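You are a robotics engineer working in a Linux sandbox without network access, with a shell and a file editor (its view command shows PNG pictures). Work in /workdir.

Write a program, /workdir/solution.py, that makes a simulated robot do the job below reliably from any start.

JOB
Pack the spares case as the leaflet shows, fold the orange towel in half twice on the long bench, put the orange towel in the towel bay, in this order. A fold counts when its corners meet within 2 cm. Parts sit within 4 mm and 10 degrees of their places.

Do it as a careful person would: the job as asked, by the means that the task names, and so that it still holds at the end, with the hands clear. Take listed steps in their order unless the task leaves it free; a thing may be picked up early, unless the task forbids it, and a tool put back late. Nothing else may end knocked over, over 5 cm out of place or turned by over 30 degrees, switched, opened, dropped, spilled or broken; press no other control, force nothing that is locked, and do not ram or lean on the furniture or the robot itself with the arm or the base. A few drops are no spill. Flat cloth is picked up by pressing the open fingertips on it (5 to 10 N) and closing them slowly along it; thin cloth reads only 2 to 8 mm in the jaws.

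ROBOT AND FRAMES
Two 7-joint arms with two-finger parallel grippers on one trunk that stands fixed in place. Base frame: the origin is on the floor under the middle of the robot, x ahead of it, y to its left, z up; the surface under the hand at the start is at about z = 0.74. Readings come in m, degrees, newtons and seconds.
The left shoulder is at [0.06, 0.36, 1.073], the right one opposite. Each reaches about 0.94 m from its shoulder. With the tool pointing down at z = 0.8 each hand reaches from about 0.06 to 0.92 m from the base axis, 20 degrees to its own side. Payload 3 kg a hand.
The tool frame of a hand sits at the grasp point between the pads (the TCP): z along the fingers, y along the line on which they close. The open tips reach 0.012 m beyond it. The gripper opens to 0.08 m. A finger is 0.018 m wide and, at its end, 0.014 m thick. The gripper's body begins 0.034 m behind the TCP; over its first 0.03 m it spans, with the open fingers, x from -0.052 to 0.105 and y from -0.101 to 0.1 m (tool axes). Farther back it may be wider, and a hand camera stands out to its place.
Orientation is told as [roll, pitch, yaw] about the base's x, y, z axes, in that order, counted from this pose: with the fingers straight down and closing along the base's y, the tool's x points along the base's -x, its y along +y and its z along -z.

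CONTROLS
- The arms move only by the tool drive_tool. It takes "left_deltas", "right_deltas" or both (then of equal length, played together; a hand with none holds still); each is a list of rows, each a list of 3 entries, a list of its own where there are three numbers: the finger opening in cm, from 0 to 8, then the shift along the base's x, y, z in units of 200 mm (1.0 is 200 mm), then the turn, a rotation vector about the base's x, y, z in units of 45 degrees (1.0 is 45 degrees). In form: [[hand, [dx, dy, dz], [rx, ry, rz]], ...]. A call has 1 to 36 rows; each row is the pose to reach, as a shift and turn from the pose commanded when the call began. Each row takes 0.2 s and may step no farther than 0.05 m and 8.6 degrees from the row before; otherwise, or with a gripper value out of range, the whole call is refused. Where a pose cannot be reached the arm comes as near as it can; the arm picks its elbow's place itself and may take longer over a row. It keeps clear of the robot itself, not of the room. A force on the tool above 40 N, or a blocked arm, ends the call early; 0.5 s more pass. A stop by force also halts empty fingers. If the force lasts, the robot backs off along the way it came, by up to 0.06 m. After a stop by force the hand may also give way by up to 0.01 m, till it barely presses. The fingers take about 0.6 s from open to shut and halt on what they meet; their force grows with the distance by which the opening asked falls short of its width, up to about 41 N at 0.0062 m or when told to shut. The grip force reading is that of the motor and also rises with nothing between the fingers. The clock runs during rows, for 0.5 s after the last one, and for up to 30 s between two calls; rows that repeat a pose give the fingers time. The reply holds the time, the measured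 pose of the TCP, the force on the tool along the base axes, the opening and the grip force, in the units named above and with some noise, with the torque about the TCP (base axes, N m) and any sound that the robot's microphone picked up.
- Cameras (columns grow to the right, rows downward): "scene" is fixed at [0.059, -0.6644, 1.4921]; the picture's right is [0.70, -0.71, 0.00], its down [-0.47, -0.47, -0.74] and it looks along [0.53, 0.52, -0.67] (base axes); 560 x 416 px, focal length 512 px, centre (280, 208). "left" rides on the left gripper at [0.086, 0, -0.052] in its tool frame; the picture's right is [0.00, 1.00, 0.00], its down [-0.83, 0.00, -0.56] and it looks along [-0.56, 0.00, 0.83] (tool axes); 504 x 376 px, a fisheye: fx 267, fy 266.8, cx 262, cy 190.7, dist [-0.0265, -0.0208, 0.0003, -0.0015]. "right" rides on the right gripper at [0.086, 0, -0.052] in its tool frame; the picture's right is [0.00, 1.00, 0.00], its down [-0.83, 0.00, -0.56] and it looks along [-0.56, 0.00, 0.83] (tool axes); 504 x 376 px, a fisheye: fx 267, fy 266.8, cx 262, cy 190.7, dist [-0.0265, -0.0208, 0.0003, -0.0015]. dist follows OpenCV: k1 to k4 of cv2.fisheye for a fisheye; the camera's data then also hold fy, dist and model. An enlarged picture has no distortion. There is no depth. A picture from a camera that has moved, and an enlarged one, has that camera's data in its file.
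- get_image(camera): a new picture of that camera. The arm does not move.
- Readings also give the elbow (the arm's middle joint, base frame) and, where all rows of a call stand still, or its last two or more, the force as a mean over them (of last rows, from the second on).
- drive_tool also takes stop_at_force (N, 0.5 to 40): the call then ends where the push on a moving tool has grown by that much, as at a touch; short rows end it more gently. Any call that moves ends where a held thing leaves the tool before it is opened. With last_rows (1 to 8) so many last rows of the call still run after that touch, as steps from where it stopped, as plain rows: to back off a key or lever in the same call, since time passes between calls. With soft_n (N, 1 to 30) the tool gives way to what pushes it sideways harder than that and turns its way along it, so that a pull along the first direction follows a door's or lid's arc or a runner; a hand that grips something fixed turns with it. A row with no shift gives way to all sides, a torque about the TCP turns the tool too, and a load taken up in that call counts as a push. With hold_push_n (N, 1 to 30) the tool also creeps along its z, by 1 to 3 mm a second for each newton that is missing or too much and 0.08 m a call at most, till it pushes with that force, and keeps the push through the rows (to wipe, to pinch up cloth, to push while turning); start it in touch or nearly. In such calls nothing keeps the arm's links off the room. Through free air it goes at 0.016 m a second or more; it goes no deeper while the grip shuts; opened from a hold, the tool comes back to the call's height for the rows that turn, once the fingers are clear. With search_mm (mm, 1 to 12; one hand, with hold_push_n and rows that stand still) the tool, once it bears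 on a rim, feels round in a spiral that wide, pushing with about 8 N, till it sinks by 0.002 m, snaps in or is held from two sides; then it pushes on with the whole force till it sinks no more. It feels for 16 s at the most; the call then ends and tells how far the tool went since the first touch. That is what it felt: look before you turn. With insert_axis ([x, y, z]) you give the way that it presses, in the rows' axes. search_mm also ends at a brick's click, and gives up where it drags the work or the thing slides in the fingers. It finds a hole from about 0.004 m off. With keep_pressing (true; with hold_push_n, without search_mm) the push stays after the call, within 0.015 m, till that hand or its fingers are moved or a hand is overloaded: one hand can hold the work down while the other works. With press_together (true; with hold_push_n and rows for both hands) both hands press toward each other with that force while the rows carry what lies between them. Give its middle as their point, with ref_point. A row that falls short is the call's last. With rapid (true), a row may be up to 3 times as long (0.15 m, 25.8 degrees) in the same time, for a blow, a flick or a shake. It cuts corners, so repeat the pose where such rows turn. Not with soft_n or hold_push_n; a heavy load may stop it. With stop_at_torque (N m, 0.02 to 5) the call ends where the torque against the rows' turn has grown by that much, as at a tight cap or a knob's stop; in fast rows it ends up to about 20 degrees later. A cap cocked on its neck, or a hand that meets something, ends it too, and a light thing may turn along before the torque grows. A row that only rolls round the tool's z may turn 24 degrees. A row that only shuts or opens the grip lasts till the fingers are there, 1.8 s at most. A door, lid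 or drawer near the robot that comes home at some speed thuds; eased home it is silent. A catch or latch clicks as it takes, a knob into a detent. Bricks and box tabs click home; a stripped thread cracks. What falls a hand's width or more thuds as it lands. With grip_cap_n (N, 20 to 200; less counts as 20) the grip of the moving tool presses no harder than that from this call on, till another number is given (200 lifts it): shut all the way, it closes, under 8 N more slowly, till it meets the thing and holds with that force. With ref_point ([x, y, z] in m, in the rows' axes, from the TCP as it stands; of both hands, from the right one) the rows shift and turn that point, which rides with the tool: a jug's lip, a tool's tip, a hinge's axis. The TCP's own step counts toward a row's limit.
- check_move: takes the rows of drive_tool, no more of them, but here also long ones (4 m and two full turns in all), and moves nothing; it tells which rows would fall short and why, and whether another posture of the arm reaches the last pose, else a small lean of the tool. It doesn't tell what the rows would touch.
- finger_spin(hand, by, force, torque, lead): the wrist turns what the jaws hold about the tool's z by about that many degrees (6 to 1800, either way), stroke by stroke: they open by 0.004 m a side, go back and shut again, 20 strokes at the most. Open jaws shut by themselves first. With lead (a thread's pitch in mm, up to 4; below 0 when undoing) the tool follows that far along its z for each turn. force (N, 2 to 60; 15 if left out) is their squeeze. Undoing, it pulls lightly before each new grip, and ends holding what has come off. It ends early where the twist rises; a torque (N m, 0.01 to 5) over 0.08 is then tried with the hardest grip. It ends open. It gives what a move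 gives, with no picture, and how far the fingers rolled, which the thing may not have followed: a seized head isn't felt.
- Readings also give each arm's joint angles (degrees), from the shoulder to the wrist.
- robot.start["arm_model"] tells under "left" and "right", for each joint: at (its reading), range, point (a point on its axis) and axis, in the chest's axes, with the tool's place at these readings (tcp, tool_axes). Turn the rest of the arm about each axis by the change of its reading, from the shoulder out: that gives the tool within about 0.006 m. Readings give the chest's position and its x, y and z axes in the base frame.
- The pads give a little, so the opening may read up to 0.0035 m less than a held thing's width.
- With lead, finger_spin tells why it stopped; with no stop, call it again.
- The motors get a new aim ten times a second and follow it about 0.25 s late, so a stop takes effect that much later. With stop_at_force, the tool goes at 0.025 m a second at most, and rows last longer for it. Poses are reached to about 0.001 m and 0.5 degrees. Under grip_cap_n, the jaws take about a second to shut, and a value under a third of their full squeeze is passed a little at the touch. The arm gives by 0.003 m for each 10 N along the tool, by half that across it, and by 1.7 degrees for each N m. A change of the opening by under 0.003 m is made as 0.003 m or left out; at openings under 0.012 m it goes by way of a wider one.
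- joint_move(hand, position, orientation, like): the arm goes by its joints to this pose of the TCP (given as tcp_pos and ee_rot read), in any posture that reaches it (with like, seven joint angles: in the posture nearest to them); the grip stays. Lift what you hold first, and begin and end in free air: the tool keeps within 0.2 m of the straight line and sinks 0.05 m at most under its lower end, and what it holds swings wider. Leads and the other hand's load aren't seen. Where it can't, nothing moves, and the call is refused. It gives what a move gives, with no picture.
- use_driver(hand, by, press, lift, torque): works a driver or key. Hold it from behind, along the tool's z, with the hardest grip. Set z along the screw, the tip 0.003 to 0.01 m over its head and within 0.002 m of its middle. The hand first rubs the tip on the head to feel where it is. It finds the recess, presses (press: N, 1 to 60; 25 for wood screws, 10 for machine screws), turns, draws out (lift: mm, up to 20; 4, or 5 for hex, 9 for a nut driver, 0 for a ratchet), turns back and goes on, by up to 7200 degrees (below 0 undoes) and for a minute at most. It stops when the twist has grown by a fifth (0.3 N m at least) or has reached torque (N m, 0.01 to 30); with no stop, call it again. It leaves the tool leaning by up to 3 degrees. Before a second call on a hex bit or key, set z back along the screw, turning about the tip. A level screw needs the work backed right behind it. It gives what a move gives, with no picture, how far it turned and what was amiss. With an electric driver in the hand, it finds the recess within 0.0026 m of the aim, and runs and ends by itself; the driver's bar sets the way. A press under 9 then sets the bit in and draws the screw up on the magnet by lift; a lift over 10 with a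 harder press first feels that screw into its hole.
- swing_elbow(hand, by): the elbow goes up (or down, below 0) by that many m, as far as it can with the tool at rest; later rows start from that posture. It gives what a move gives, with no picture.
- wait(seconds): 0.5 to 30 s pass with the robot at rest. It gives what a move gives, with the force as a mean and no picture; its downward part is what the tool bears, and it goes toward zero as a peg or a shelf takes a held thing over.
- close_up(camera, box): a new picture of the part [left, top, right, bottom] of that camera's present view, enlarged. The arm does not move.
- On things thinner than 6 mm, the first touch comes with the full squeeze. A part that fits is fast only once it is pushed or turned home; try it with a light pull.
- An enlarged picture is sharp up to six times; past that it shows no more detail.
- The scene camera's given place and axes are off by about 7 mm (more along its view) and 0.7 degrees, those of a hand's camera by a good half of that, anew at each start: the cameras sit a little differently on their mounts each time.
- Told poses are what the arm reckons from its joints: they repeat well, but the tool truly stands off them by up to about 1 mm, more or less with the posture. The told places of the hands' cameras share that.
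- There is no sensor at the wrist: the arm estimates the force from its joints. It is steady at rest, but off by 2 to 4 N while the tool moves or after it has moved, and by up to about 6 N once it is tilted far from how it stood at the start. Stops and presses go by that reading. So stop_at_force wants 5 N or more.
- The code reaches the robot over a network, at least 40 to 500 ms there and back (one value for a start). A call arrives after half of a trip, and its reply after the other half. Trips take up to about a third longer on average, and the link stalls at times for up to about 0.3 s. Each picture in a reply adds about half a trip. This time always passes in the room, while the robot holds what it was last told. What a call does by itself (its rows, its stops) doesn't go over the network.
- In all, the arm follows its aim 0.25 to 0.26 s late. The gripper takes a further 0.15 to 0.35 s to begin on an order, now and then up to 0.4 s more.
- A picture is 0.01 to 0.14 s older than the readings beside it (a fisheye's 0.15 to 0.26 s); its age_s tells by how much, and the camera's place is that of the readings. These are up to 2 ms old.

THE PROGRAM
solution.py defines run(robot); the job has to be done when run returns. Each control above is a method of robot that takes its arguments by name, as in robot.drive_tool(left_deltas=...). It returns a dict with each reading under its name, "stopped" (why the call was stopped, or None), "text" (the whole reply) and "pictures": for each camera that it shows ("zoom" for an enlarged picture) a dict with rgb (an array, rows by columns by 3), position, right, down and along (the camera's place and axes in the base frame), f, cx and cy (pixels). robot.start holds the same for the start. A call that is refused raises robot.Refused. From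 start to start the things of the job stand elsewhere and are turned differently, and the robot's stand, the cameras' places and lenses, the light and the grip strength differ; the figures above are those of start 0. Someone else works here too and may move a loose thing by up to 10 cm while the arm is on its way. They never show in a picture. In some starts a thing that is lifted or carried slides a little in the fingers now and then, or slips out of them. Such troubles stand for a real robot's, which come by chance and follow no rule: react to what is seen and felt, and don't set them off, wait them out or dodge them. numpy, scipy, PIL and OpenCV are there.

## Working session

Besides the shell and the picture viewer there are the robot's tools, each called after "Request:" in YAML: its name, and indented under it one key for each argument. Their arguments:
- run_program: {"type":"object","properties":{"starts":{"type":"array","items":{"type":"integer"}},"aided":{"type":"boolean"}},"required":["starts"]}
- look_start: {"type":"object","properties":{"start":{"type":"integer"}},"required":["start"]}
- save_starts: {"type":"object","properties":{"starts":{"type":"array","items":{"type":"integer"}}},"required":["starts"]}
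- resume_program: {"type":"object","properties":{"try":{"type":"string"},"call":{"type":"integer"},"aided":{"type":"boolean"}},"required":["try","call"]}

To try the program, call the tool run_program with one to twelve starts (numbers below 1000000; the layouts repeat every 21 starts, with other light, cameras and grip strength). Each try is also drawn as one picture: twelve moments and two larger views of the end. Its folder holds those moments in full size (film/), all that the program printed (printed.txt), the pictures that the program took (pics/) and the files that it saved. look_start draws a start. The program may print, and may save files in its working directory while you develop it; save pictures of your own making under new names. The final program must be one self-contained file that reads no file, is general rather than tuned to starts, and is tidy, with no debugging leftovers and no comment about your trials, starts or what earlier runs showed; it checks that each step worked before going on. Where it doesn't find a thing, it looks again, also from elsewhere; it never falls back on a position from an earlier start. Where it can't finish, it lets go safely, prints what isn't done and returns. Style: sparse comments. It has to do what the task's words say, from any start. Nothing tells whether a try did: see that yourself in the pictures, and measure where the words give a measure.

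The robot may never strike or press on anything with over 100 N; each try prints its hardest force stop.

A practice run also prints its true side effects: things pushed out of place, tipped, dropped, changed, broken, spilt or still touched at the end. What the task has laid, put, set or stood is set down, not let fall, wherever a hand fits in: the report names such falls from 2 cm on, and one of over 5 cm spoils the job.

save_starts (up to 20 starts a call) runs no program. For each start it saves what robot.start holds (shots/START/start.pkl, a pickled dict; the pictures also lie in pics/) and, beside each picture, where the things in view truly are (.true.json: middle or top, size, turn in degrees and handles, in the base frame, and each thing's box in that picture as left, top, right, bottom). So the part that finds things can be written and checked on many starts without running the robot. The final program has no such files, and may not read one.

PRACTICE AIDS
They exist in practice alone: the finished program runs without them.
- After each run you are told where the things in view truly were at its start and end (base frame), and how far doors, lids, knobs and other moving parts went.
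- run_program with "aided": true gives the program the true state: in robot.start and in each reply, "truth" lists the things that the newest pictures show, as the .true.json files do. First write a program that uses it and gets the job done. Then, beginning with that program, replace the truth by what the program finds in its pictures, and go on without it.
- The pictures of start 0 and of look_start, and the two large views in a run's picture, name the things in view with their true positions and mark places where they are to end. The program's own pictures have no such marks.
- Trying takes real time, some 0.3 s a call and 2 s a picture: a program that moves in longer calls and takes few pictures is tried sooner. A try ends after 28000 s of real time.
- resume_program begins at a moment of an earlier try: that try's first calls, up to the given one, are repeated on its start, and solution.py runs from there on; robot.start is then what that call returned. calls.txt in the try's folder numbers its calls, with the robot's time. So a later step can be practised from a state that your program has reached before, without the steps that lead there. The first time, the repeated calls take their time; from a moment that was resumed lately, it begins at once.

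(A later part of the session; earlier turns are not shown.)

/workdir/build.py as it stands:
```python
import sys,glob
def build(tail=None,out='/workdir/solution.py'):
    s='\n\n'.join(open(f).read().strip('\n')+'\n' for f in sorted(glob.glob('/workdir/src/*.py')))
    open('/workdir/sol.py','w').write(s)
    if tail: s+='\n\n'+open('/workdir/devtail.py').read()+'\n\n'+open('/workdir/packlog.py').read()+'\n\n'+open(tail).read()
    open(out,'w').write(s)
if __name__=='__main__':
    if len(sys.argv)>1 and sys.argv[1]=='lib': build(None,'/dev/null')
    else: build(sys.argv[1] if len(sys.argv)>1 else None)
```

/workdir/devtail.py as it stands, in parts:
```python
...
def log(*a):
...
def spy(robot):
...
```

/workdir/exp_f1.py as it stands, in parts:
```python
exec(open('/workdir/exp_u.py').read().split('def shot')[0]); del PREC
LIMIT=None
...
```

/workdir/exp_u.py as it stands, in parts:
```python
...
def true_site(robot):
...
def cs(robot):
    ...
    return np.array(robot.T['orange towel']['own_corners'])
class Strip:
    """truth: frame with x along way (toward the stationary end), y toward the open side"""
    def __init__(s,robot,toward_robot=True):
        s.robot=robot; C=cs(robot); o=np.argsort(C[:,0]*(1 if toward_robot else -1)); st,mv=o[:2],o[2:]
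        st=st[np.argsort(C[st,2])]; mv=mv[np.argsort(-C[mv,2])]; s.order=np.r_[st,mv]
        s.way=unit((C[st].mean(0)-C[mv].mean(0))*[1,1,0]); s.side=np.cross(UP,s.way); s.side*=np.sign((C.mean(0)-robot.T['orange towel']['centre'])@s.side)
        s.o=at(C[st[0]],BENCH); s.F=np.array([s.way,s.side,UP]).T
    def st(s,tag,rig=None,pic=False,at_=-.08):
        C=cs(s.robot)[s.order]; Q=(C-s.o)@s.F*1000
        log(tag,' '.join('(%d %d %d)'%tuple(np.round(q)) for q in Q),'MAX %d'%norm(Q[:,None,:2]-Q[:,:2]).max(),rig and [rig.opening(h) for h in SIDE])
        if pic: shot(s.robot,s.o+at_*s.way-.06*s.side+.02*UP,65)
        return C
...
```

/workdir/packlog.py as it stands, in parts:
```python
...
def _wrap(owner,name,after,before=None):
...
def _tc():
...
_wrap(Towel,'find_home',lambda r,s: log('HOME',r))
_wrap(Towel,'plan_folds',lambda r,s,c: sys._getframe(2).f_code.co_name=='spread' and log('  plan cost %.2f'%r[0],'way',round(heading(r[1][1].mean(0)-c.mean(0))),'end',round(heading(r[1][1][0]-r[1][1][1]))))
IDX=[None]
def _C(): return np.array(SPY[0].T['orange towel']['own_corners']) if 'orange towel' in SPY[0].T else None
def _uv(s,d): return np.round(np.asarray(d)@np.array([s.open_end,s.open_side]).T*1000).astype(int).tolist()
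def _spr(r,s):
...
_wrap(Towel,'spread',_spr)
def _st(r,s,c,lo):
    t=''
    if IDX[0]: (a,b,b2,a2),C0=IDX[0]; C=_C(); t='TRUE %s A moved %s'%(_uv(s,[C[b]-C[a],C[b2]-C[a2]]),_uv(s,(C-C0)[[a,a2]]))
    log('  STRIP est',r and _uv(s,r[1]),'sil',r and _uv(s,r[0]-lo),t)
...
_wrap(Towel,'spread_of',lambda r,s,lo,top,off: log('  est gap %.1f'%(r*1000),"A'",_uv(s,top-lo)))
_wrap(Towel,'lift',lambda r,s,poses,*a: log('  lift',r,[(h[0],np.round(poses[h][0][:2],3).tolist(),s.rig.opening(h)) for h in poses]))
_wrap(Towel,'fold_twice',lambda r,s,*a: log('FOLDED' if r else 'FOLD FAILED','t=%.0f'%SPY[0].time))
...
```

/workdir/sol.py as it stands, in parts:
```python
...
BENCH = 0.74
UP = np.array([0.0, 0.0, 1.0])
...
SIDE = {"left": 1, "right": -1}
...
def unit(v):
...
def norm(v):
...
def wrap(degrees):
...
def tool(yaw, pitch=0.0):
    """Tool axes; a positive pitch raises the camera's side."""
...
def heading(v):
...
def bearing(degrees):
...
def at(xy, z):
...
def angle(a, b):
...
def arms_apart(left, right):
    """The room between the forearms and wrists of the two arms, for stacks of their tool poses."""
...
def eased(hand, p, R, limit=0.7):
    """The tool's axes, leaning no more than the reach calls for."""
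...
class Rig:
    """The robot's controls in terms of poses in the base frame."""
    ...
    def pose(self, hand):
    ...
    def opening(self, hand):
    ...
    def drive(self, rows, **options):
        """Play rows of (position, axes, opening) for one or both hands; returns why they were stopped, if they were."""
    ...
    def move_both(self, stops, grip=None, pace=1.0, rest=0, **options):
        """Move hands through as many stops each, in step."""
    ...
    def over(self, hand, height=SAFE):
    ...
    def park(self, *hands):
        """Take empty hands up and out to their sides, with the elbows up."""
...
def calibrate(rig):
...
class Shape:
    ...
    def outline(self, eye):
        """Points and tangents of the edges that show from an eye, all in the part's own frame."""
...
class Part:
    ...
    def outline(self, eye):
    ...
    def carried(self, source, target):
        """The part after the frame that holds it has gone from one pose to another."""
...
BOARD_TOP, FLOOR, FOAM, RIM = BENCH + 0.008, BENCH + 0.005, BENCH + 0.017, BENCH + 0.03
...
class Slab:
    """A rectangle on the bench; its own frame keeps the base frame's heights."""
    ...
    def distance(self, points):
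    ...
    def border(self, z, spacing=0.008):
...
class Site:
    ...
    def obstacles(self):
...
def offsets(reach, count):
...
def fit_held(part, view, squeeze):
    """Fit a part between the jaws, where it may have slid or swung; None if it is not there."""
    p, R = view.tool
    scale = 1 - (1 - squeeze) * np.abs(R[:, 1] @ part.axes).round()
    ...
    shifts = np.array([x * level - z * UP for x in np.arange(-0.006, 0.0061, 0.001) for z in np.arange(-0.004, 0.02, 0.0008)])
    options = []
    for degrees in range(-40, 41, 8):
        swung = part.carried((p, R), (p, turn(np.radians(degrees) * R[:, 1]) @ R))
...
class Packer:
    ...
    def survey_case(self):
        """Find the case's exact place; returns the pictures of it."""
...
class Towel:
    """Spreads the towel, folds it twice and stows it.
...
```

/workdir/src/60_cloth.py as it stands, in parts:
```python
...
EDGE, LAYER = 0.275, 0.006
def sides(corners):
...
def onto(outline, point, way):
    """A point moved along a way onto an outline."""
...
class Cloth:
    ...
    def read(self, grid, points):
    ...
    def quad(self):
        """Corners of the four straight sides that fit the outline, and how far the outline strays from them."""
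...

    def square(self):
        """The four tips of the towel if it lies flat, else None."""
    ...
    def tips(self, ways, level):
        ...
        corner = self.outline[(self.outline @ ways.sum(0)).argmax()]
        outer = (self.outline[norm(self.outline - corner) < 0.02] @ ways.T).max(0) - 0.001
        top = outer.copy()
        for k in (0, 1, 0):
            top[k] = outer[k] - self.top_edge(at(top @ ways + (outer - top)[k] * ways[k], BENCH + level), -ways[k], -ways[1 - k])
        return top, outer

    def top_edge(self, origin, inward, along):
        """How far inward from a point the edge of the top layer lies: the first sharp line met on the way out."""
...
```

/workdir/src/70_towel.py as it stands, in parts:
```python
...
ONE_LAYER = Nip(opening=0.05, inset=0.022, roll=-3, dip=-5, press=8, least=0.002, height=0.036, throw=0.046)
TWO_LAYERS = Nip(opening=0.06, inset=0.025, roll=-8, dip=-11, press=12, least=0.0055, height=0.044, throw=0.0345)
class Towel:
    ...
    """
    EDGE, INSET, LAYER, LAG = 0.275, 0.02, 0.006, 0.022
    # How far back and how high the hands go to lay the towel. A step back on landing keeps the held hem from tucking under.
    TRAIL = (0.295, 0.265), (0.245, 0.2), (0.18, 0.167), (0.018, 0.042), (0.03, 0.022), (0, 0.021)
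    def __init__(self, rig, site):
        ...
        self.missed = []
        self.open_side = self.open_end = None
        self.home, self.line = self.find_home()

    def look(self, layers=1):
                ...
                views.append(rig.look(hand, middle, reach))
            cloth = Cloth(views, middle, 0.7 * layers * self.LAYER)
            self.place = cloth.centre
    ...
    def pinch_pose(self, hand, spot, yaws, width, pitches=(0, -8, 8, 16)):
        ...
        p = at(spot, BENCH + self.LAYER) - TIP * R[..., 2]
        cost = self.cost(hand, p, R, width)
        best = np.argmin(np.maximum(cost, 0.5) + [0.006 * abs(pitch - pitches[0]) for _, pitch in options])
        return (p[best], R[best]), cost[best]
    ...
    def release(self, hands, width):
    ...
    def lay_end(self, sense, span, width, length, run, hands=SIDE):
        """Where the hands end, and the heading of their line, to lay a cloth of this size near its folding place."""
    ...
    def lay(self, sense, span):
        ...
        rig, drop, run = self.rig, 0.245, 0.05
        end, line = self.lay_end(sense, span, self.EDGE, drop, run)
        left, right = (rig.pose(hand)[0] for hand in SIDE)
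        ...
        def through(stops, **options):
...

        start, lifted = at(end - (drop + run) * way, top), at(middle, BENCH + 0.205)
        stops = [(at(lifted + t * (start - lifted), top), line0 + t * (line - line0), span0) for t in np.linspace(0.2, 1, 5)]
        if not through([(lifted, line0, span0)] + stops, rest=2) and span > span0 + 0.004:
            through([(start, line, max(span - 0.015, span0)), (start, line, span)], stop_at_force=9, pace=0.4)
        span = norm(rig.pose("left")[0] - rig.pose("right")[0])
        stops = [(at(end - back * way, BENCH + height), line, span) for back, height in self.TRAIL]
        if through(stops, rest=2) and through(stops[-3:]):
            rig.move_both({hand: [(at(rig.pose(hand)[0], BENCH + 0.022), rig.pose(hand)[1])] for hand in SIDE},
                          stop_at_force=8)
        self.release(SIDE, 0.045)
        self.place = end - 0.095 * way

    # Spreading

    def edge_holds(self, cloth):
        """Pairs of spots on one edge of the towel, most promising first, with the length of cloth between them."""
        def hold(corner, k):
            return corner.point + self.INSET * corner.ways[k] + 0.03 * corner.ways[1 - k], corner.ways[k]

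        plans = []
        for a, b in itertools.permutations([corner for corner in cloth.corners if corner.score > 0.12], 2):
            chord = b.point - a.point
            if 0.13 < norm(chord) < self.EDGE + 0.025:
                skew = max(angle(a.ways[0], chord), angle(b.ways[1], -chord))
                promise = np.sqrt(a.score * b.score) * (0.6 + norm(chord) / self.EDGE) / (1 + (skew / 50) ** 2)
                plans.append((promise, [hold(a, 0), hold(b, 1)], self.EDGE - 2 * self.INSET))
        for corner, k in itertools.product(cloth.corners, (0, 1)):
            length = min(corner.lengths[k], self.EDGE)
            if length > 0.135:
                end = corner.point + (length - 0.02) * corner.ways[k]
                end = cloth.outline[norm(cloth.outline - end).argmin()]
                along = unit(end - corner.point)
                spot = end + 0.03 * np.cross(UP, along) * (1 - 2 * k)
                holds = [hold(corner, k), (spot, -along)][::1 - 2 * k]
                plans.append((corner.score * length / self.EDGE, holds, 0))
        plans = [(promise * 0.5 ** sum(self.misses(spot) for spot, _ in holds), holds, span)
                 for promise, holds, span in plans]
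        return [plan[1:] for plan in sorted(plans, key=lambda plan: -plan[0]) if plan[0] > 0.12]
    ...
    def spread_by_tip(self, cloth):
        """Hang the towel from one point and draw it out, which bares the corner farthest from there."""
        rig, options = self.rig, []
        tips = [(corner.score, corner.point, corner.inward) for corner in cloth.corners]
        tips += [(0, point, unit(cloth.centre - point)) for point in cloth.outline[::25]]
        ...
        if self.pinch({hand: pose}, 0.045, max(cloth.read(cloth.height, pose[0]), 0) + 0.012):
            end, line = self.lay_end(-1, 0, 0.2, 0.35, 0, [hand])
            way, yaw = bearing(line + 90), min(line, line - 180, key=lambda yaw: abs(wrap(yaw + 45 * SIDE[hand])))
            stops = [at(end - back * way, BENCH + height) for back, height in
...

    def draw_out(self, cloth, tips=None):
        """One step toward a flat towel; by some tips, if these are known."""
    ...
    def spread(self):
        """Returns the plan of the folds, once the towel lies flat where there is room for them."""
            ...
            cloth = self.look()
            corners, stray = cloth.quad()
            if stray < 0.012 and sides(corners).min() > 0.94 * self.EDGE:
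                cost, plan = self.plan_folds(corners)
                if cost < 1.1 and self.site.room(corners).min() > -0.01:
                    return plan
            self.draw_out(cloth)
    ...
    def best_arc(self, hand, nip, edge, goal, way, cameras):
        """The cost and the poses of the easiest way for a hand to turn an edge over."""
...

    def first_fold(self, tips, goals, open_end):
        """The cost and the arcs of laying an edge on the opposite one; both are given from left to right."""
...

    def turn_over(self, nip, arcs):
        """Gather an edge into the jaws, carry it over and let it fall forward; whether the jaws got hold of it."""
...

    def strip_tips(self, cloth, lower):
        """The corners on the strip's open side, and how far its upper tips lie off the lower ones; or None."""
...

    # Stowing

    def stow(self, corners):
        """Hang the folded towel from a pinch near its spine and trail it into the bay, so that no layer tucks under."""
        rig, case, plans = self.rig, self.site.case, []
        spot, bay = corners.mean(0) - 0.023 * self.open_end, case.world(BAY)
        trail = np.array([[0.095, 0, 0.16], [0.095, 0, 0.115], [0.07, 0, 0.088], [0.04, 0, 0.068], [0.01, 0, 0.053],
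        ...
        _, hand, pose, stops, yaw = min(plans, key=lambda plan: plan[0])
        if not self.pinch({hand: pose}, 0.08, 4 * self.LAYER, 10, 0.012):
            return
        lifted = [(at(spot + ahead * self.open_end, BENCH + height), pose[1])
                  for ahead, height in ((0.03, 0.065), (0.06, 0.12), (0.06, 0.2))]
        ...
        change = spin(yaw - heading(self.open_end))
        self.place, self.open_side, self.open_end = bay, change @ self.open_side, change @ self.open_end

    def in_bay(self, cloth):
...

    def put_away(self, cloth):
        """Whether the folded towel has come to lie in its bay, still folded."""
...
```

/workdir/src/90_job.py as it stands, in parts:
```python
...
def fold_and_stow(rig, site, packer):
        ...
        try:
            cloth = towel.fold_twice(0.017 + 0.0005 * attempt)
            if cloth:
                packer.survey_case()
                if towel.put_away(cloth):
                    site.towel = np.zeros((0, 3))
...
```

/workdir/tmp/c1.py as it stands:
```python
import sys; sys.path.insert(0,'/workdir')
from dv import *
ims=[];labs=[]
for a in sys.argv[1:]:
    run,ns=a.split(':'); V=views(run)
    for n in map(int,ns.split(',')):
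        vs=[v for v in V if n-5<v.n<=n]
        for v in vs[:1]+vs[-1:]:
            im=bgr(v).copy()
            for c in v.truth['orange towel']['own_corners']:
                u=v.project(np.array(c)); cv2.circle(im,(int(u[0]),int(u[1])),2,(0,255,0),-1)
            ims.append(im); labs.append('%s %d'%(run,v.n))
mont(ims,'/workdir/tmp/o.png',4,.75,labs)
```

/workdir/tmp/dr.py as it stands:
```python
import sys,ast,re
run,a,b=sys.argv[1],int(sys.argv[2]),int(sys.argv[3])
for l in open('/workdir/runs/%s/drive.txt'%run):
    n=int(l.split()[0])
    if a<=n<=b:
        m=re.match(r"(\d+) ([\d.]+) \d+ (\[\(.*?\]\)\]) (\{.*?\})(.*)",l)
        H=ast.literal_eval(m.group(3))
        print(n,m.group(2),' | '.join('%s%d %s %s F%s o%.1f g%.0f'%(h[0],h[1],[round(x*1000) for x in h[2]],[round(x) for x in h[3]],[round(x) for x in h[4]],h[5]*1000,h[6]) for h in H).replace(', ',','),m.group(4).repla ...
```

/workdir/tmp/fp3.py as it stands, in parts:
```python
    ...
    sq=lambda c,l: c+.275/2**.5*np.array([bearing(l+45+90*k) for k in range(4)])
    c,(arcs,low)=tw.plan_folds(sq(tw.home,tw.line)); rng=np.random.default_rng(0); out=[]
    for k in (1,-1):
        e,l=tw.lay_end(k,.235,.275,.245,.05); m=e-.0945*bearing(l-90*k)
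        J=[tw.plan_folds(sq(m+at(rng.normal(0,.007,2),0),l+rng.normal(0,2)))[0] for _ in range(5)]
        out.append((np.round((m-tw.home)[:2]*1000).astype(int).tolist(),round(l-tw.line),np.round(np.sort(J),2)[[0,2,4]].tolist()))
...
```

```bash
cd /workdir && python3 - <<'E'
s=open('src/60_cloth.py').read()
s=s.replace('''        outer = (self.outline[norm(self.outline - corner) < 0.02] @ ways.T).max(0) - 0.001
        top = outer.copy()
        for k in (0, 1, 0):
            top[k] = outer[k] - self.top_edge(at(top @ ways + (outer - top)[k] * ways[k], BENCH + level), -ways[k], -ways[1 - k])
        return top, outer
''','''        outer = (self.outline[norm(self.outline - corner) < 0.024] @ ways.T).max(0) - 0.001
        top = outer.copy()
        for k in (0, 1, 0):
            top[k] = outer[k]
            top[k] -= self.top_edge(at(top @ ways, BENCH + level), -ways[k], -ways[1 - k]) + 0.001
        return top, outer
''')
s=s.replace('''    def square(self):''','''    def oblong(self, short, long):
        """Whether the outline is a fair rectangle of about this size."""
        corners, stray = self.quad()
        lengths = np.sort(sides(corners))
        return stray < 0.02 and np.abs(lengths - [short, short, long, long]).max() < 0.028

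    def square(self):''')
open('src/60_cloth.py','w').write(s)

s=open('src/70_towel.py').read()
s=s.replace('self.EDGE','EDGE').replace('self.LAYER','LAYER')
s=s.replace('''    EDGE, INSET, LAYER, LAG = 0.275, 0.02, 0.006, 0.022
''','''    INSET, LAG = 0.02, 0.022
    # How the lowest tip creeps toward the open end and side while the folded towel is carried.
    CREEP = np.array([0.003, -0.006])
''')
s=s.replace('''        self.open_side = self.open_end = None
''','''        # The ways to the open end and to the open side of the folded towel, and to the hem that it was last laid by.
        self.ways, self.hem = None, -site.bench.axes[:, 1]
''')
# lay
old=s[s.index("        start, lifted = at(end - (drop + run) * way, top)"):s.index("    # Spreading")]
new='''        start, lifted = at(end - (drop + run) * way, top), at(middle, BENCH + 0.205)
        stops = [(at(lifted + t * (start - lifted), top), line0 + t * (line - line0), span0) for t in np.linspace(0.2, 1, 5)]
        if not through([(lifted, line0, span0)] + stops, rest=2) and span > span0 + 0.004:
            through([(start, line, max(span - 0.015, span0)), (start, line, span)], stop_at_force=9, pace=0.4)
        holding = [hand for hand in SIDE if rig.opening(hand) > 0.0015]
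        if len(holding) < 2:
            self.place = middle
            rig.park(*[hand for hand in SIDE if hand not in holding])
            for hand in holding:
                self.trail(hand)
            return
        span = norm(rig.pose("left")[0] - rig.pose("right")[0])
        stops = [(at(end - back * way, BENCH + height), line, span) for back, height in self.TRAIL]
        if through(stops, rest=2) and through(stops[-3:]):
            rig.move_both({hand: [(at(rig.pose(hand)[0], BENCH + 0.022), rig.pose(hand)[1])] for hand in SIDE},
                          stop_at_force=8)
        # The rear fingers stay where they are as the jaws open, so that the front ones draw the pinched ridge flat.
        openings = np.r_[[0] * 3, np.linspace(0.014, 0.044, 6), 0.044, 0.044]
        shifts = np.maximum(np.r_[0, openings[:-1]] - 0.008, 0) / 2
        rig.drive({hand: [(rig.pose(hand)[0] + shift * way, rig.pose(hand)[1], g) for shift, g in zip(shifts, openings)]
                   for hand in SIDE}, hold_push_n=5)
        rig.move_both({hand: [rig.over(hand)] for hand in SIDE})
        self.place, self.hem = end - 0.095 * way, way

    def trail(self, hand):
        """Lift the cloth with one hand and draw it out on the bench."""
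        rig = self.rig
        end, line = self.lay_end(-1, 0, 0.2, 0.35, 0, [hand])
        way, yaw = bearing(line + 90), min(line, line - 180, key=lambda yaw: abs(wrap(yaw + 45 * SIDE[hand])))
        stops = [at(end - back * way, BENCH + height) for back, height in
                 ((0.2, 0.39), (0.35, 0.38), (0.29, 0.28), (0.14, 0.12), (-0.02, 0.045), (0, 0.024))]
        if rig.move(hand, rig.over(hand), *[(p, eased(hand, p, tool(yaw))) for p in stops], rest=2) and rig.opening(hand) > 0.0015:
            rig.move(hand, *[(p, eased(hand, p, tool(yaw))) for p in stops[-3:]], stop_at_force=10)
        self.place = at(rig.pose(hand)[0], BENCH) - 0.17 * way * (rig.opening(hand) > 0.0015)
        self.release([hand], 0.045)

'''
s=s.replace(old,new)
old=s[s.index("            end, line = self.lay_end(-1, 0, 0.2, 0.35, 0, [hand])\n            way, yaw"):s.index("    def draw_out")]
s=s.replace(old,"            self.trail(hand)\n\n")
s=s.replace('''        rig, options = self.rig, []
        tips = [(corner.score''','''        options = []
        tips = [(corner.score''')
s=s.replace('''        cost = self.cost(hand, p, R, width)
        best''','''        cost = np.maximum(self.cost(hand, p, R, width), 1.5 + self.site.bench.distance(spot) / 0.02)
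        best''')
s=s.replace('''            corners, stray = cloth.quad()
            if stray < 0.012 and sides(corners).min() > 0.94 * EDGE:
                cost, plan = self.plan_folds(corners)
                if cost < 1.1 and self.site.room(corners).min() > -0.01:
                    return plan''','''            corners = cloth.square()
            if corners is not None and self.site.room(corners).min() > -0.01:
                cost, plan = self.plan_folds(corners, cloth.outline)
                if cost < 1.1:
                    return plan''')
old=s[s.index("    def first_fold"):s.index("    def turn_over")]
new='''    def first_fold(self, tips, goals, open_end, outline):
        """The cost and the arcs of laying an edge on the opposite one; both are given from left to right."""
        way = unit((goals - tips).sum(0))
        left, costs, arcs = np.cross(UP, way) * np.sign(way[0]), [], {}
        for (hand, side), tip, goal in zip(SIDE.items(), tips, goals):
            inset = -0.03 * side * left
            cost, arcs[hand] = self.best_arc(hand, ONE_LAYER, onto(outline, tip + inset, way),
                                             goal + inset + self.LAG / 2 * open_end, way, [side * left])
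            costs.append(cost)
        return max(*costs, 1.09 - arms_apart(*arcs.values()).min() / 0.15), arcs

    def second_fold(self, tip, goal, open_side, outline):
        """The cost and the arc of turning one end of the strip over, so that its lower tip lands on a goal."""
        way = unit(goal - tip)
        inset = -0.06 * np.cross(UP, way) * np.sign(np.cross(UP, way) @ open_side)
        plans = [(*self.best_arc(hand, TWO_LAYERS, onto(outline, tip + inset, way), goal + inset, way, [inset, -inset]), hand)
                 for hand in SIDE]
        cost, arc, hand = min(plans, key=lambda plan: plan[0])
        return cost, {hand: arc}

    def plan_folds(self, corners, outline):
        """The cost of the best way to fold the flat towel; its first arcs and the tips that these lay the edge on."""
        plans = []
        for k in range(4):
            goals, tips = np.roll(corners, k, axis=0)[[[0, 1], [3, 2]]]
            if goals[0, 1] < goals[1, 1]:
                goals, tips = goals[::-1], tips[::-1]
            if abs(heading(goals[0] - goals[1]) - 90) < 56:
                # The hem that the towel was laid by may be wavy, and then it falls too far.
                wavy = 0.17 * (angle(tips[0] - goals[0], self.hem) < 45)
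                for stay, move in (goals, goals[::-1]):
                    first, arcs = self.first_fold(tips, goals, unit(stay - move), outline)
                    second, _ = self.second_fold(move, stay, goals[0] - tips[0], outline)
                    plans.append((max(first, second, 0.8) + 0.05 * min(first, second) + wavy, (arcs, np.array([stay, move]))))
        return min(plans, key=lambda plan: plan[0], default=(np.inf, None))

    def find_home(self):
        """The best place for the flat towel, and the heading of its edges from right to left."""
        def effort(option, errors):
            cost, spot, line = option
            squares = [Slab(spot + error, line, [EDGE / 2] * 2) for error in errors]
            return 0.6 * cost + np.mean([self.plan_folds(square.corners(BENCH)[[0, 2, 6, 4]], square.border(BENCH))[0]
                                         for square in squares])

        spots, options = self.site.spots(0.012), []
        for line in wrap(self.site.bench.yaw + np.array([180, 170, 190, 160, 200])):
            room = self.site.room(spots[:, None] + Slab([0, 0], line, [EDGE / 2] * 2).border(0, 0.03)).min(1)
            cost = 12 * np.maximum(0.035 - room, 0) + 3 * np.abs(spots[:, 0] - 0.54) + 0.005 * abs(line - 90)
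            options += [(cost[i], spots[i], line) for i in np.argsort(cost + 0.5 * np.abs(spots[:, 1]))[:40:4]]
        options = sorted(options, key=lambda option: option[0])[:24]
        options = sorted(options, key=lambda option: effort(option, np.zeros((1, 3))))[:6]
        return min(options, key=lambda option: effort(option, offsets(0.008, 2)))[1:]

'''
s=s.replace(old,new)
old=s[s.index("    def strip_tips"):s.index("    # Stowing")]
new='''    # The tips, from the lowest in the folded towel to the topmost, are reckoned along its two ways.

    def strip_tips(self, cloth, lower):
        """Where the strip's four tips lie, given where the lower ones were; they count where they are hidden."""
        ends = []
        for tip, sign in zip(lower, ([1, 1], [-1, 1])):
            top, outer = cloth.tips(self.ways * np.c_[sign], 1.5 * LAYER)
            ends.append(np.array([np.where(outer - top > 0.004, outer, np.minimum(tip * sign, outer)), top]) * sign)
        return np.r_[ends[0], ends[1][::-1]]

    def folded(self, strip):
        """Where the tips of the strip are to lie after the second fold."""
        apart = (strip[2] - strip[3]) * [-1, 1] + [self.LAG, 0]
        middle = (strip[0] + self.CREEP / 2 + strip[1]) / 2
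        return np.array([strip[0], strip[1], middle + apart / 2, middle - apart / 2])

    def stack_tips(self, cloth, tips, fixed, level):
        """Where the folded towel's tips lie, given how they should; the lowest few are taken to be in their places."""
        top, outer = cloth.tips(self.ways, level + 3.5 * LAYER)
        tips = np.r_[tips[:fixed], tips[fixed:] - tips[3] + top]
        for k, beyond in enumerate(outer - tips.max(0)):
            if beyond < 0:
                tips[:3, k] += beyond
            else:
                tips[tips[:3, k].argmax(), k] += beyond * (outer[k] - top[k] > 0.004)
        return tips

    def gap(self, tips, creep=1):
        """The widest gap between the tips, now or after the lowest has crept."""
        tips = np.r_[tips, [tips[0] + creep * self.CREEP]]
        return max(norm(tips[:4] - tips[:4, None]).max(), norm(tips[1:] - tips[1:, None]).max())

    def fold_twice(self, tolerance):
        """Returns the picture of the folded towel and its tips, or None if the folds did not come off."""
        arcs, lower = self.spread()
        open_end = unit(lower[0] - lower[1])
        self.ways = np.array([open_end, np.cross(UP, open_end) * np.sign(np.cross(UP, open_end) @ (lower[0] - self.place))])
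        if not self.turn_over(ONE_LAYER, arcs):
            return None
        self.place = lower.mean(0) - EDGE / 4 * self.ways[1]
        for _ in range(3):
            cloth = self.look(2)
            strip = self.strip_tips(cloth, lower @ self.ways.T)
            tips = self.folded(strip)
            if not cloth.oblong(EDGE / 2, EDGE) or self.gap(tips) > tolerance:
                self.draw_out(cloth, lower)
                return None
            cost, arcs = self.second_fold(*np.array([strip[3], tips[3]]) @ self.ways + BENCH * UP, self.ways[1], cloth.outline)
            if cost < 1.15 and self.turn_over(TWO_LAYERS, arcs):
                break
        self.place = lower[0] - EDGE / 4 * self.ways.sum(0)
        cloth = self.look(4)
        tips = self.stack_tips(cloth, tips, 2, 0)
        if not cloth.oblong(EDGE / 2, EDGE / 2) or self.gap(tips) > tolerance:
            self.draw_out(cloth, lower[:1])
            return None
        return cloth, tips

'''
s=s.replace(old,new)
old=s[s.index("    def stow"):]
new=old.replace('''        """Hang the folded towel from a pinch near its spine and trail it into the bay, so that no layer tucks under."""
        rig, case, plans = self.rig, self.site.case, []
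''','''        """Hang the folded towel from near its spine and trail it into the bay; whether the jaws got hold of it."""
        rig, case, open_end, plans = self.rig, self.site.case, self.ways[0], []
''').replace('''        self.place, self.open_side, self.open_end = bay, change @ self.open_side, change @ self.open_end
''','''        self.place, self.ways = bay, self.ways @ change.T
        return True
''').replace('self.open_end','open_end').replace('''10, 0.012):
            return
''','''10, 0.012):
            return False
''')
new=new[:new.index("    def put_away")]+'''    def put_away(self, cloth, tips, tolerance):
        """Whether the folded towel has come to lie in its bay, still folded."""
        self.obstacles = self.site.obstacles()
        for _ in range(4):
            if self.stow(cloth.quad()[0]):
                tips[0] += self.CREEP
            cloth = self.look(4)
            tips = self.stack_tips(cloth, tips, 0, (FLOOR - BENCH) * self.in_bay(cloth))
            if not cloth.oblong(EDGE / 2, EDGE / 2) or self.gap(tips, 0) > tolerance:
                return False
            if self.in_bay(cloth):
                return True
        return False
'''
s=s.replace(old,new)
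open('src/70_towel.py','w').write(s)
s=open('src/90_job.py').read()
s=s.replace('''            cloth = towel.fold_twice(0.017 + 0.0005 * attempt)
            if cloth:
                packer.survey_case()
                if towel.put_away(cloth):''','''            folded = towel.fold_twice(0.017 + 0.0003 * attempt)
            if folded:
                packer.survey_case()
                if towel.put_away(*folded, 0.02):''')
open('src/90_job.py','w').write(s)

s=open('packlog.py').read()
s=s.replace("np.array([s.open_end,s.open_side]).T","s.ways.T").replace("lambda r,s,c: sys._getframe(2)","lambda r,s,c,o: sys._getframe(2)")
old=s[s.index("def _st("):s.index("_wrap(Towel,'lift'")]
new='''def _mm(a): return np.round(np.asarray(a)*1000).astype(int).tolist()
def _st(r,s,c,lo):
    t=''
    if IDX[0] and _C() is not None: k,C0=IDX[0]; T=_C()[k]@s.ways.T; t='TRUE %s A moved %s err %s'%(_mm([T[1]-T[0],T[2]-T[3]]),_mm(T[[0,3]]-C0[k][[0,3]]@s.ways.T),_mm(r-T))
    AIM[0]=s.folded(r); log('  STRIP est',_mm([r[1]-r[0],r[2]-r[3]]),'gap %.1f'%(s.gap(AIM[0])*1000),t)
_wrap(Towel,'strip_tips',_st)
AIM=[None]
def _tt(r,s,c,tips,fixed,level):
    t=''
    if IDX[0] and _C() is not None: T=_C()[IDX[0][0]]@s.ways.T; t="TRUE %s gap %.1f"%(_mm(T[1:]-T[0]),s.gap(T,0)*1000)+(" A'-aim %s A moved %s"%(_mm(T[3]-tips[3]),_mm(T[0]-tips[0])) if fixed else '')
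    log('  STACK est',_mm(r[1:]-r[0]),'gap %.1f %.1f'%(s.gap(r,0)*1000,s.gap(r)*1000),t)
_wrap(Towel,'stack_tips',_tt)
'''
s=s.replace(old,new)
open('packlog.py','w').write(s)
s=open('tmp/fp3.py').read()
s=s.replace("c,(arcs,low)=tw.plan_folds(sq(tw.home,tw.line))","pf=lambda c,l: tw.plan_folds(sq(c,l),Slab(c,l,(.1375,.1375)).border(BENCH)); c,(arcs,low)=pf(tw.home,tw.line)").replace("J=[tw.plan_folds(sq(m+at(rng.normal(0,.007,2),0),l+rng.normal(0,2)))[0]","tw.hem=bearing(l-90*k); J=[pf(m+at(rng.normal(0,.007,2),0),l+rng.normal(0,2))[0]")
open('tmp/fp3.py','w').write(s)
E
python3 build.py lib; cat exp_t30.py; (python3 tmp/fp3.py "[0,1,3,4,5,6,7,8,9,10]" & python3 tmp/fp3.py "[11,12,13,14,15,16,17,18,19,20]"; wait) | sort -n
```

```text
LIMIT=750
_get=Spy.__getattr__
def _limited(s,name):
    if s.__dict__.get('time',0)>LIMIT: raise SystemExit('dev limit')
    return _get(s,name)
Spy.__getattr__=_limited
def run(robot):
    robot=spy(robot)
    try:
        rig=Rig(robot); calibrate(rig); site=look_round(rig,find_site); packer=Packer(rig,site); packer.survey()
        log('stowed',fold_and_stow(rig,site,packer))
    finally: log('END towel',_tc(),'t',robot.time,'real',time.time()-T0)
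0 8s [ 0.54 -0.05] 100 room 0.012 1.00 way 10 ([-3, -4], 0, [0.83, 0.83, 1.03]) ([3, -2], 0, [1.0, 1.0, 1.0])
1 10s [ 0.54 -0.12] 90 room 0.046 0.83 way -180 ([26, 23], 0, [0.83, 0.83, 0.89]) ([4, -5], 0, [0.83, 0.9, 0.94])
3 10s [0.55 0.04] 90 room 0.003 1.00 way 0 ([-1, 6], 0, [0.83, 0.84, 0.84]) ([7, 6], 0, [1.0, 1.01, 1.09])
4 9s [0.54 0.08] 90 room 0.003 1.21 way 0 ([26, -1], 0, [0.91, 1.0, 1.04]) ([4, 1], 0, [1.12, 1.21, 1.21])
5 10s [ 0.54 -0.16] 90 room 0.052 0.83 way 180 ([41, 15], 0, [0.99, 1.0, 1.0]) ([4, 0], 0, [0.83, 0.83, 0.83])
6 10s [ 0.54 -0.09] 90 room 0.036 0.83 way -180 ([11, 18], 0, [0.83, 0.83, 0.84]) ([4, 3], 0, [0.83, 0.83, 0.83])
7 10s [ 0.54 -0.04] 80 room 0.030 0.83 way 170 ([-3, 1], 0, [0.83, 0.84, 0.84]) ([3, -1], 0, [0.83, 0.83, 0.87])
8 10s [ 0.54 -0.12] 90 room 0.046 0.83 way -180 ([26, 24], 0, [0.84, 0.84, 0.89]) ([4, -6], 0, [0.83, 0.83, 0.83])
9 10s [ 0.54 -0.  ] 90 room 0.047 0.83 way -180 ([-4, -6], 0, [1.0, 1.0, 1.0]) ([4, -6], 0, [0.83, 0.83, 0.83])
10 10s [ 0.54 -0.12] 90 room 0.035 0.83 way -180 ([26, 24], 0, [0.83, 0.84, 0.91]) ([4, -6], 0, [0.83, 0.83, 0.83])
11 10s [ 0.54 -0.06] 90 room 0.037 0.83 way -180 ([11, -6], 0, [0.94, 0.95, 0.96]) ([4, -6], 0, [0.83, 0.86, 0.95])
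12 9s [ 0.54 -0.1 ] 90 room 0.015 1.00 way 0 ([26, 0], 0, [0.83, 0.84, 0.89]) ([4, 0], 0, [1.0, 1.0, 1.0])
13 10s [ 0.54 -0.03] 90 room 0.032 0.83 way 180 ([-4, 3], 0, [0.94, 0.95, 1.0]) ([4, 3], 0, [0.83, 0.83, 0.85])
14 11s [ 0.54 -0.16] 90 room 0.031 1.04 way -180 ([41, 15], 0, [1.08, 1.58, 1.68]) ([4, 0], 0, [0.92, 1.04, 1.04])
15 19s [ 0.58 -0.02] 134 room 0.013 0.98 way 134 ([16, 15], 0, [1.0, 1.05, 1.13]) ([-13, 12], 0, [0.83, 0.91, 1.02])
16 10s [ 0.54 -0.16] 90 room 0.084 0.83 way -180 ([41, 15], 0, [1.0, 1.28, 1.42]) ([4, 0], 0, [0.83, 0.83, 0.83])
17 10s [ 0.54 -0.12] 90 room 0.045 0.83 way -180 ([26, 24], 0, [0.83, 0.84, 0.94]) ([4, -6], 0, [0.83, 0.83, 0.83])
18 10s [ 0.54 -0.05] 90 room 0.025 0.95 way -180 ([11, -3], 0, [0.83, 0.83, 0.84]) ([4, -3], 0, [0.88, 0.95, 0.95])
19 10s [ 0.54 -0.08] 90 room 0.037 0.95 way -180 ([11, 6], 0, [0.95, 1.03, 1.03]) ([4, 6], 0, [0.83, 0.95, 0.95])
20 10s [ 0.54 -0.17] 90 room 0.024 1.05 way 0 ([28, -8], 12, [1.18, 1.43, 1.57]) ([4, -2], 0, [1.04, 1.07, 1.17])
```

```bash
cd /workdir && cat exp_f1.py; cat > exp_f2.py <<'E'
exec(open('/workdir/exp_u.py').read().split('class Strip')[0].replace('PREC=0',''))
def run(robot):
    robot=spy(robot); rig=Rig(robot); calibrate(rig); site=true_site(robot); site.towel=cs(robot); tw=Towel(rig,site)
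    for _ in range(3): tw.draw_out(tw.look())
    f=tw.fold_twice(.02)
    if f: tw.put_away(*f,.02)
    log('END towel',_tc(),'t',robot.time,'real',time.time()-T0)
E
python3 build.py exp_f2.py
```

```text
exec(open('/workdir/exp_u.py').read().split('def shot')[0]); del PREC
LIMIT=None
def run(robot):
    robot=spy(robot); rig=Rig(robot); site=true_site(robot); site.towel=np.array([robot.T['orange towel']['centre']])
    rig.mount={h:np.array(m) for h,m in {'left': [-0.00229, 0.00213, 0.0031, 0.0018, -0.00172, -0.00155], 'right': [-0.00133, -0.00151, -0.00235, -0.0034, 0.00348, -0.00179]}.items()}
    tw=Towel(rig,site); cloth=tw.fold_twice(.03)
    if cloth: tw.put_away(cloth)
    log('END towel',_tc())
```

Request:
resume_program:
  try: "042_start9"
  call: 109
  aided: true

```text
start 9: the program ran to its end; ended at 554 s after 119 calls; force stops 0; side effects: none; picture: runs/086_start9/film.png
truly, at the start (base frame, m): yellow spares case middle [0.558, -0.391, 0.755], turned 151.0 degrees; green grease pot middle [0.566, 0.243, 0.764], turned -78.0 degrees; orange seal pot middle [0.381, 0.262, 0.768], turned 109.0 degrees; blue line spool middle [0.468, 0.208, 0.758], turned 162.0 degrees; teal defog bottle middle [0.602, 0.368, 0.782], turned -58.0 degrees; marker beacon middle [0.501, 0.358, 0.779], turned -4.0 degrees; black valve stopper middle [0.367, 0.369, 0.763], turned -6.0 degrees; brass valve insert middle [0.429, 0.359, 0.76], turned 31.0 degrees; pink mouthpiece middle [0.636, 0.189, 0.751], turned -3.0 degrees; purple torch battery middle [0.614, 0.323, 0.78], turned -50.0 degrees; inflator nipple middle [0.319, 0.325, 0.748], turned 18.0 degrees; orange towel middle [0.592, 0.026, 0.762], its own corners [[0.563,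 -0.016, 0.743], [0.512, 0.073, 0.743], [0.547, 0.085, 0.785], [0.673, -0.084, 0.743]], 29% lying open; long bench top [0.699, -0.54, 0.74], turned -90.0 degrees; towel bay top [0.519, -0.463, 0.745], turned 151.0 degrees; spares board middle [0.498, 0.3, 0.748], turned -90.0 degrees
truly, at the end (base frame, m): yellow spares case middle [0.558, -0.391, 0.755], turned 151.0 degrees; green grease pot middle [0.566, 0.243, 0.764], turned -78.0 degrees; orange seal pot middle [0.381, 0.262, 0.768], turned 109.0 degrees; blue line spool middle [0.468, 0.208, 0.758], turned 162.0 degrees; teal defog bottle middle [0.602, 0.368, 0.782], turned -58.0 degrees; marker beacon middle [0.501, 0.358, 0.779], turned -4.0 degrees; black valve stopper middle [0.367, 0.369, 0.763], turned -6.0 degrees; brass valve insert middle [0.429, 0.359, 0.76], turned 31.0 degrees; pink mouthpiece middle [0.636, 0.189, 0.751], turned -3.0 degrees; purple torch battery middle [0.614, 0.323, 0.78], turned -50.0 degrees; inflator nipple middle [0.319, 0.325, 0.748], turned 18.0 degrees; orange towel middle [0.516, -0.461, 0.761], its own corners [[0.604, -0.431, 0.749], [0.586, -0.429, 0.748], [0.593, -0.427, 0.764], [0.604, -0.439, 0.754]], 25% lying open; long bench top [0.699, -0.54, 0.74], turned -90.0 degrees; towel bay top [0.519, -0.463, 0.745], turned 151.0 degrees
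```

```bash
cd /workdir; grep -v 'unwind' runs/086_start9/log.txt | cut -c1-200
```

```text
[15] HOME (array([ 0.54 , -0.004,  0.74 ]), np.float64(90.0))
[22] LOOK 1 t=285 [0.606 0.006] sides [274 277 269 275] stray 5 TRUE d [267 270 272 277 382 386] z [6 4 5 5]
[30]   lift True [('l', [0.709, 0.124], 0.0041), ('r', [0.71, -0.113], 0.0043)]
[30]   lay to [ 0.536 -0.01 ] 90 sense 1 span 0.24
[34]   spread_by_edge True
[41] LOOK 1 t=335 [ 0.522 -0.019] sides [279 265 273 278] stray 11 TRUE d [269 274 276 279 386 390] z [5 6 3 3]
[47]   lift True [('l', [0.42, 0.101], 0.0041), ('r', [0.417, -0.136], 0.0049)]
[47]   lay to [ 0.545 -0.01 ] 90 sense -1 span 0.24
[51]   spread_by_edge True
[58] LOOK 1 t=383 [ 0.541 -0.009] sides [278 273 277 276] stray 4 TRUE d [273 277 277 278 390 391] z [4 4 3 3]
[64]   lift True [('l', [0.43, 0.106], 0.0041), ('r', [0.431, -0.124], 0.0054)]
[64]   lay to [ 0.545 -0.01 ] 90 sense -1 span 0.24
[69]   spread_by_edge True
[76] LOOK 1 t=436 [ 0.542 -0.01 ] sides [277 273 278 277] stray 4 TRUE d [273 276 277 278 390 390] z [5 4 3 3]
[76]   plan cost 0.83 way -179 end 90
[76]   FLAT sil-true [[1, -1], [2, -1]]
[80]   lift True [('l', [0.657, 0.1], 0.0043), ('r', [0.657, -0.117], 0.0046)]
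[90] LOOK 2 t=469 [ 0.474 -0.008] sides [135 282 134 270] stray 7 TRUE d [ 10  18 261 261 279 279] z [ 8  3  3 12]
[90]   STRIP est [[4, 2], [16, 2]] gap 7.7 TRUE [[0, 10], [18, 2]] A moved [[3, -8], [-3, -9]] err [[-4, 7], [1, -2], [-1, 0], [1, 0]]
[94]   lift True [('l', [0.47, -0.122], 0.0073)]
[105] LOOK 4 t=516 [0.471 0.066] sides [138 145 135 139] stray 8 TRUE d [ 6  6 10 10 12 13] z [ 8  3 22 13]
[105]   STACK est [[11, 2], [4, 0], [-2, 1]] gap 12.5 12.5 TRUE [[2, 10], [4, 4], [-9, 5]] gap 13.0 A'-aim [-2, -1] A moved [7, -8]
[105] FOLDED t=516
[109]   lift True [('r', [0.471, 0.043], 0.0162)]
[119] LOOK 4 t=554 [ 0.517 -0.464] sides [145 135 140 126] stray 10 TRUE d [ 7  8 12 16 18 21] z [ 9  8 24 14]
[119]   in_bay True
[119]   STACK est [[11, 8], [1, 6], [-5, 7]] gap 15.5 15.6 TRUE [[17, 7], [21, 0], [5, 5]] gap 20.6
[119]   in_bay True
[119]   put_away True
[119] END towel TRUE d [ 7  8 12 16 18 21] z [ 9  8 24 14] t 554.0 real 386.39065170288086
```

```bash
cd /workdir && python3 tmp/dr.py 086_start9 76 84 | cut -c1-150; python3 tmp/dr.py 086_start9 105 113 | cut -c1-150;  python3 tmp/dr.py 081_start9 11 20 | cut -c1-150; python3 tmp/c1.py 086_start9:90,105,119 081_start9:25
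```

```text
77 442.7 l13 [656,172,920] [-3,0,-89] F[0,-1,1] o50.0 g0 | r13 [656,-187,920] [3,0,90] F[-1,-2,-2] o50.0 g0 {}   
78 445.7 l7 [656,99,770] [-3,0,-89] F[0,-1,1] o50.0 g0 | r7 [657,-118,770] [3,0,91] F[1,0,-4] o50.0 g0 {}   
79 450.0 l16 [639,100,754] [-8,0,-89] F[1,-1,8] o4.9 g22 | r16 [637,-116,755] [8,0,91] F[5,2,8] o6.7 g22 {hold_push_n: 8}   
80 451.9 l3 [625,100,777] [-4,0,-89] F[1,-2,0] o4.3 g20 | r3 [623,-117,778] [3,0,91] F[0,1,-1] o4.6 g33 {}   
81 454.3 l7 [447,107,776] [30,0,-89] F[0,-1,1] o3.8 g33 | r7 [449,-106,776] [-30,0,91] F[1,-2,-3] o4.6 g33 {}   
82 456.5 l7 [429,107,787] [30,0,-90] F[0,-1,1] o50.5 g0 | r7 [430,-106,786] [-30,0,91] F[1,-1,0] o50.2 g0 {}   
83 457.6 l2 [428,107,856] [30,0,-89] F[0,-1,0] o50.5 g0 | r2 [430,-107,857] [-30,0,91] F[0,-3,-4] o50.2 g0 {}   
84 461.2 l13 [400,629,1050] [0,0,0] F[-1,-2,-1] o50.5 g0 {}   
106 523.7 r23 [471,42,797] [0,0,-179] F[0,-1,0] o79.9 g0 {}   
107 526.1 r4 [471,43,768] [0,0,-179] F[0,-1,1] o79.9 g0 {stop_at_force: 6}  stopped in row 3 (right hand): the force on the tool change
108 532.0 r18 [473,45,764] [0,0,-180] F[2,0,10] o16.5 g32 {hold_push_n: 10}   
109 533.3 r3 [471,43,783] [0,0,-179] F[0,1,-2] o16.2 g32 {}   
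110 539.7 r28 [601,-509,905] [0,0,62] F[0,0,-1] o15.7 g29 {}   
111 542.2 r9 [510,-458,790] [0,0,61] F[1,1,-2] o15.4 g29 {}   
112 544.8 r6 [509,-458,790] [0,0,61] F[1,1,-1] o79.7 g0 {}   
113 546.1 r3 [509,-458,900] [0,0,61] F[0,-1,-2] o79.7 g0 {}   
12 373.1 r6 [537,58,795] [0,32,0] F[0,0,0] o79.9 g0 {}   
13 375.4 r4 [538,58,768] [0,32,0] F[-1,0,2] o79.9 g0 {stop_at_force: 6}  stopped in row 3 (right hand): the force on the tool change
14 382.0 r18 [535,60,766] [0,32,1] F[0,0,12] o16.2 g32 {hold_push_n: 10}   
15 383.4 r3 [533,58,783] [0,32,0] F[0,0,-1] o15.4 g29 {}   
16 388.9 r24 [435,-417,905] [0,32,60] F[1,-1,-1] o15.1 g29 {}   
17 391.5 r9 [527,-467,790] [0,32,61] F[0,0,0] o15.1 g28 {}   
18 394.6 r6 [527,-467,790] [0,32,61] F[1,0,0] o79.9 g0 {}   
19 396.0 r3 [527,-468,899] [0,32,62] F[-1,-1,0] o79.9 g0 {}   
20 398.8 r10 [452,-482,973] [0,8,15] F[0,-1,-1] o79.9 g0 {}   
```

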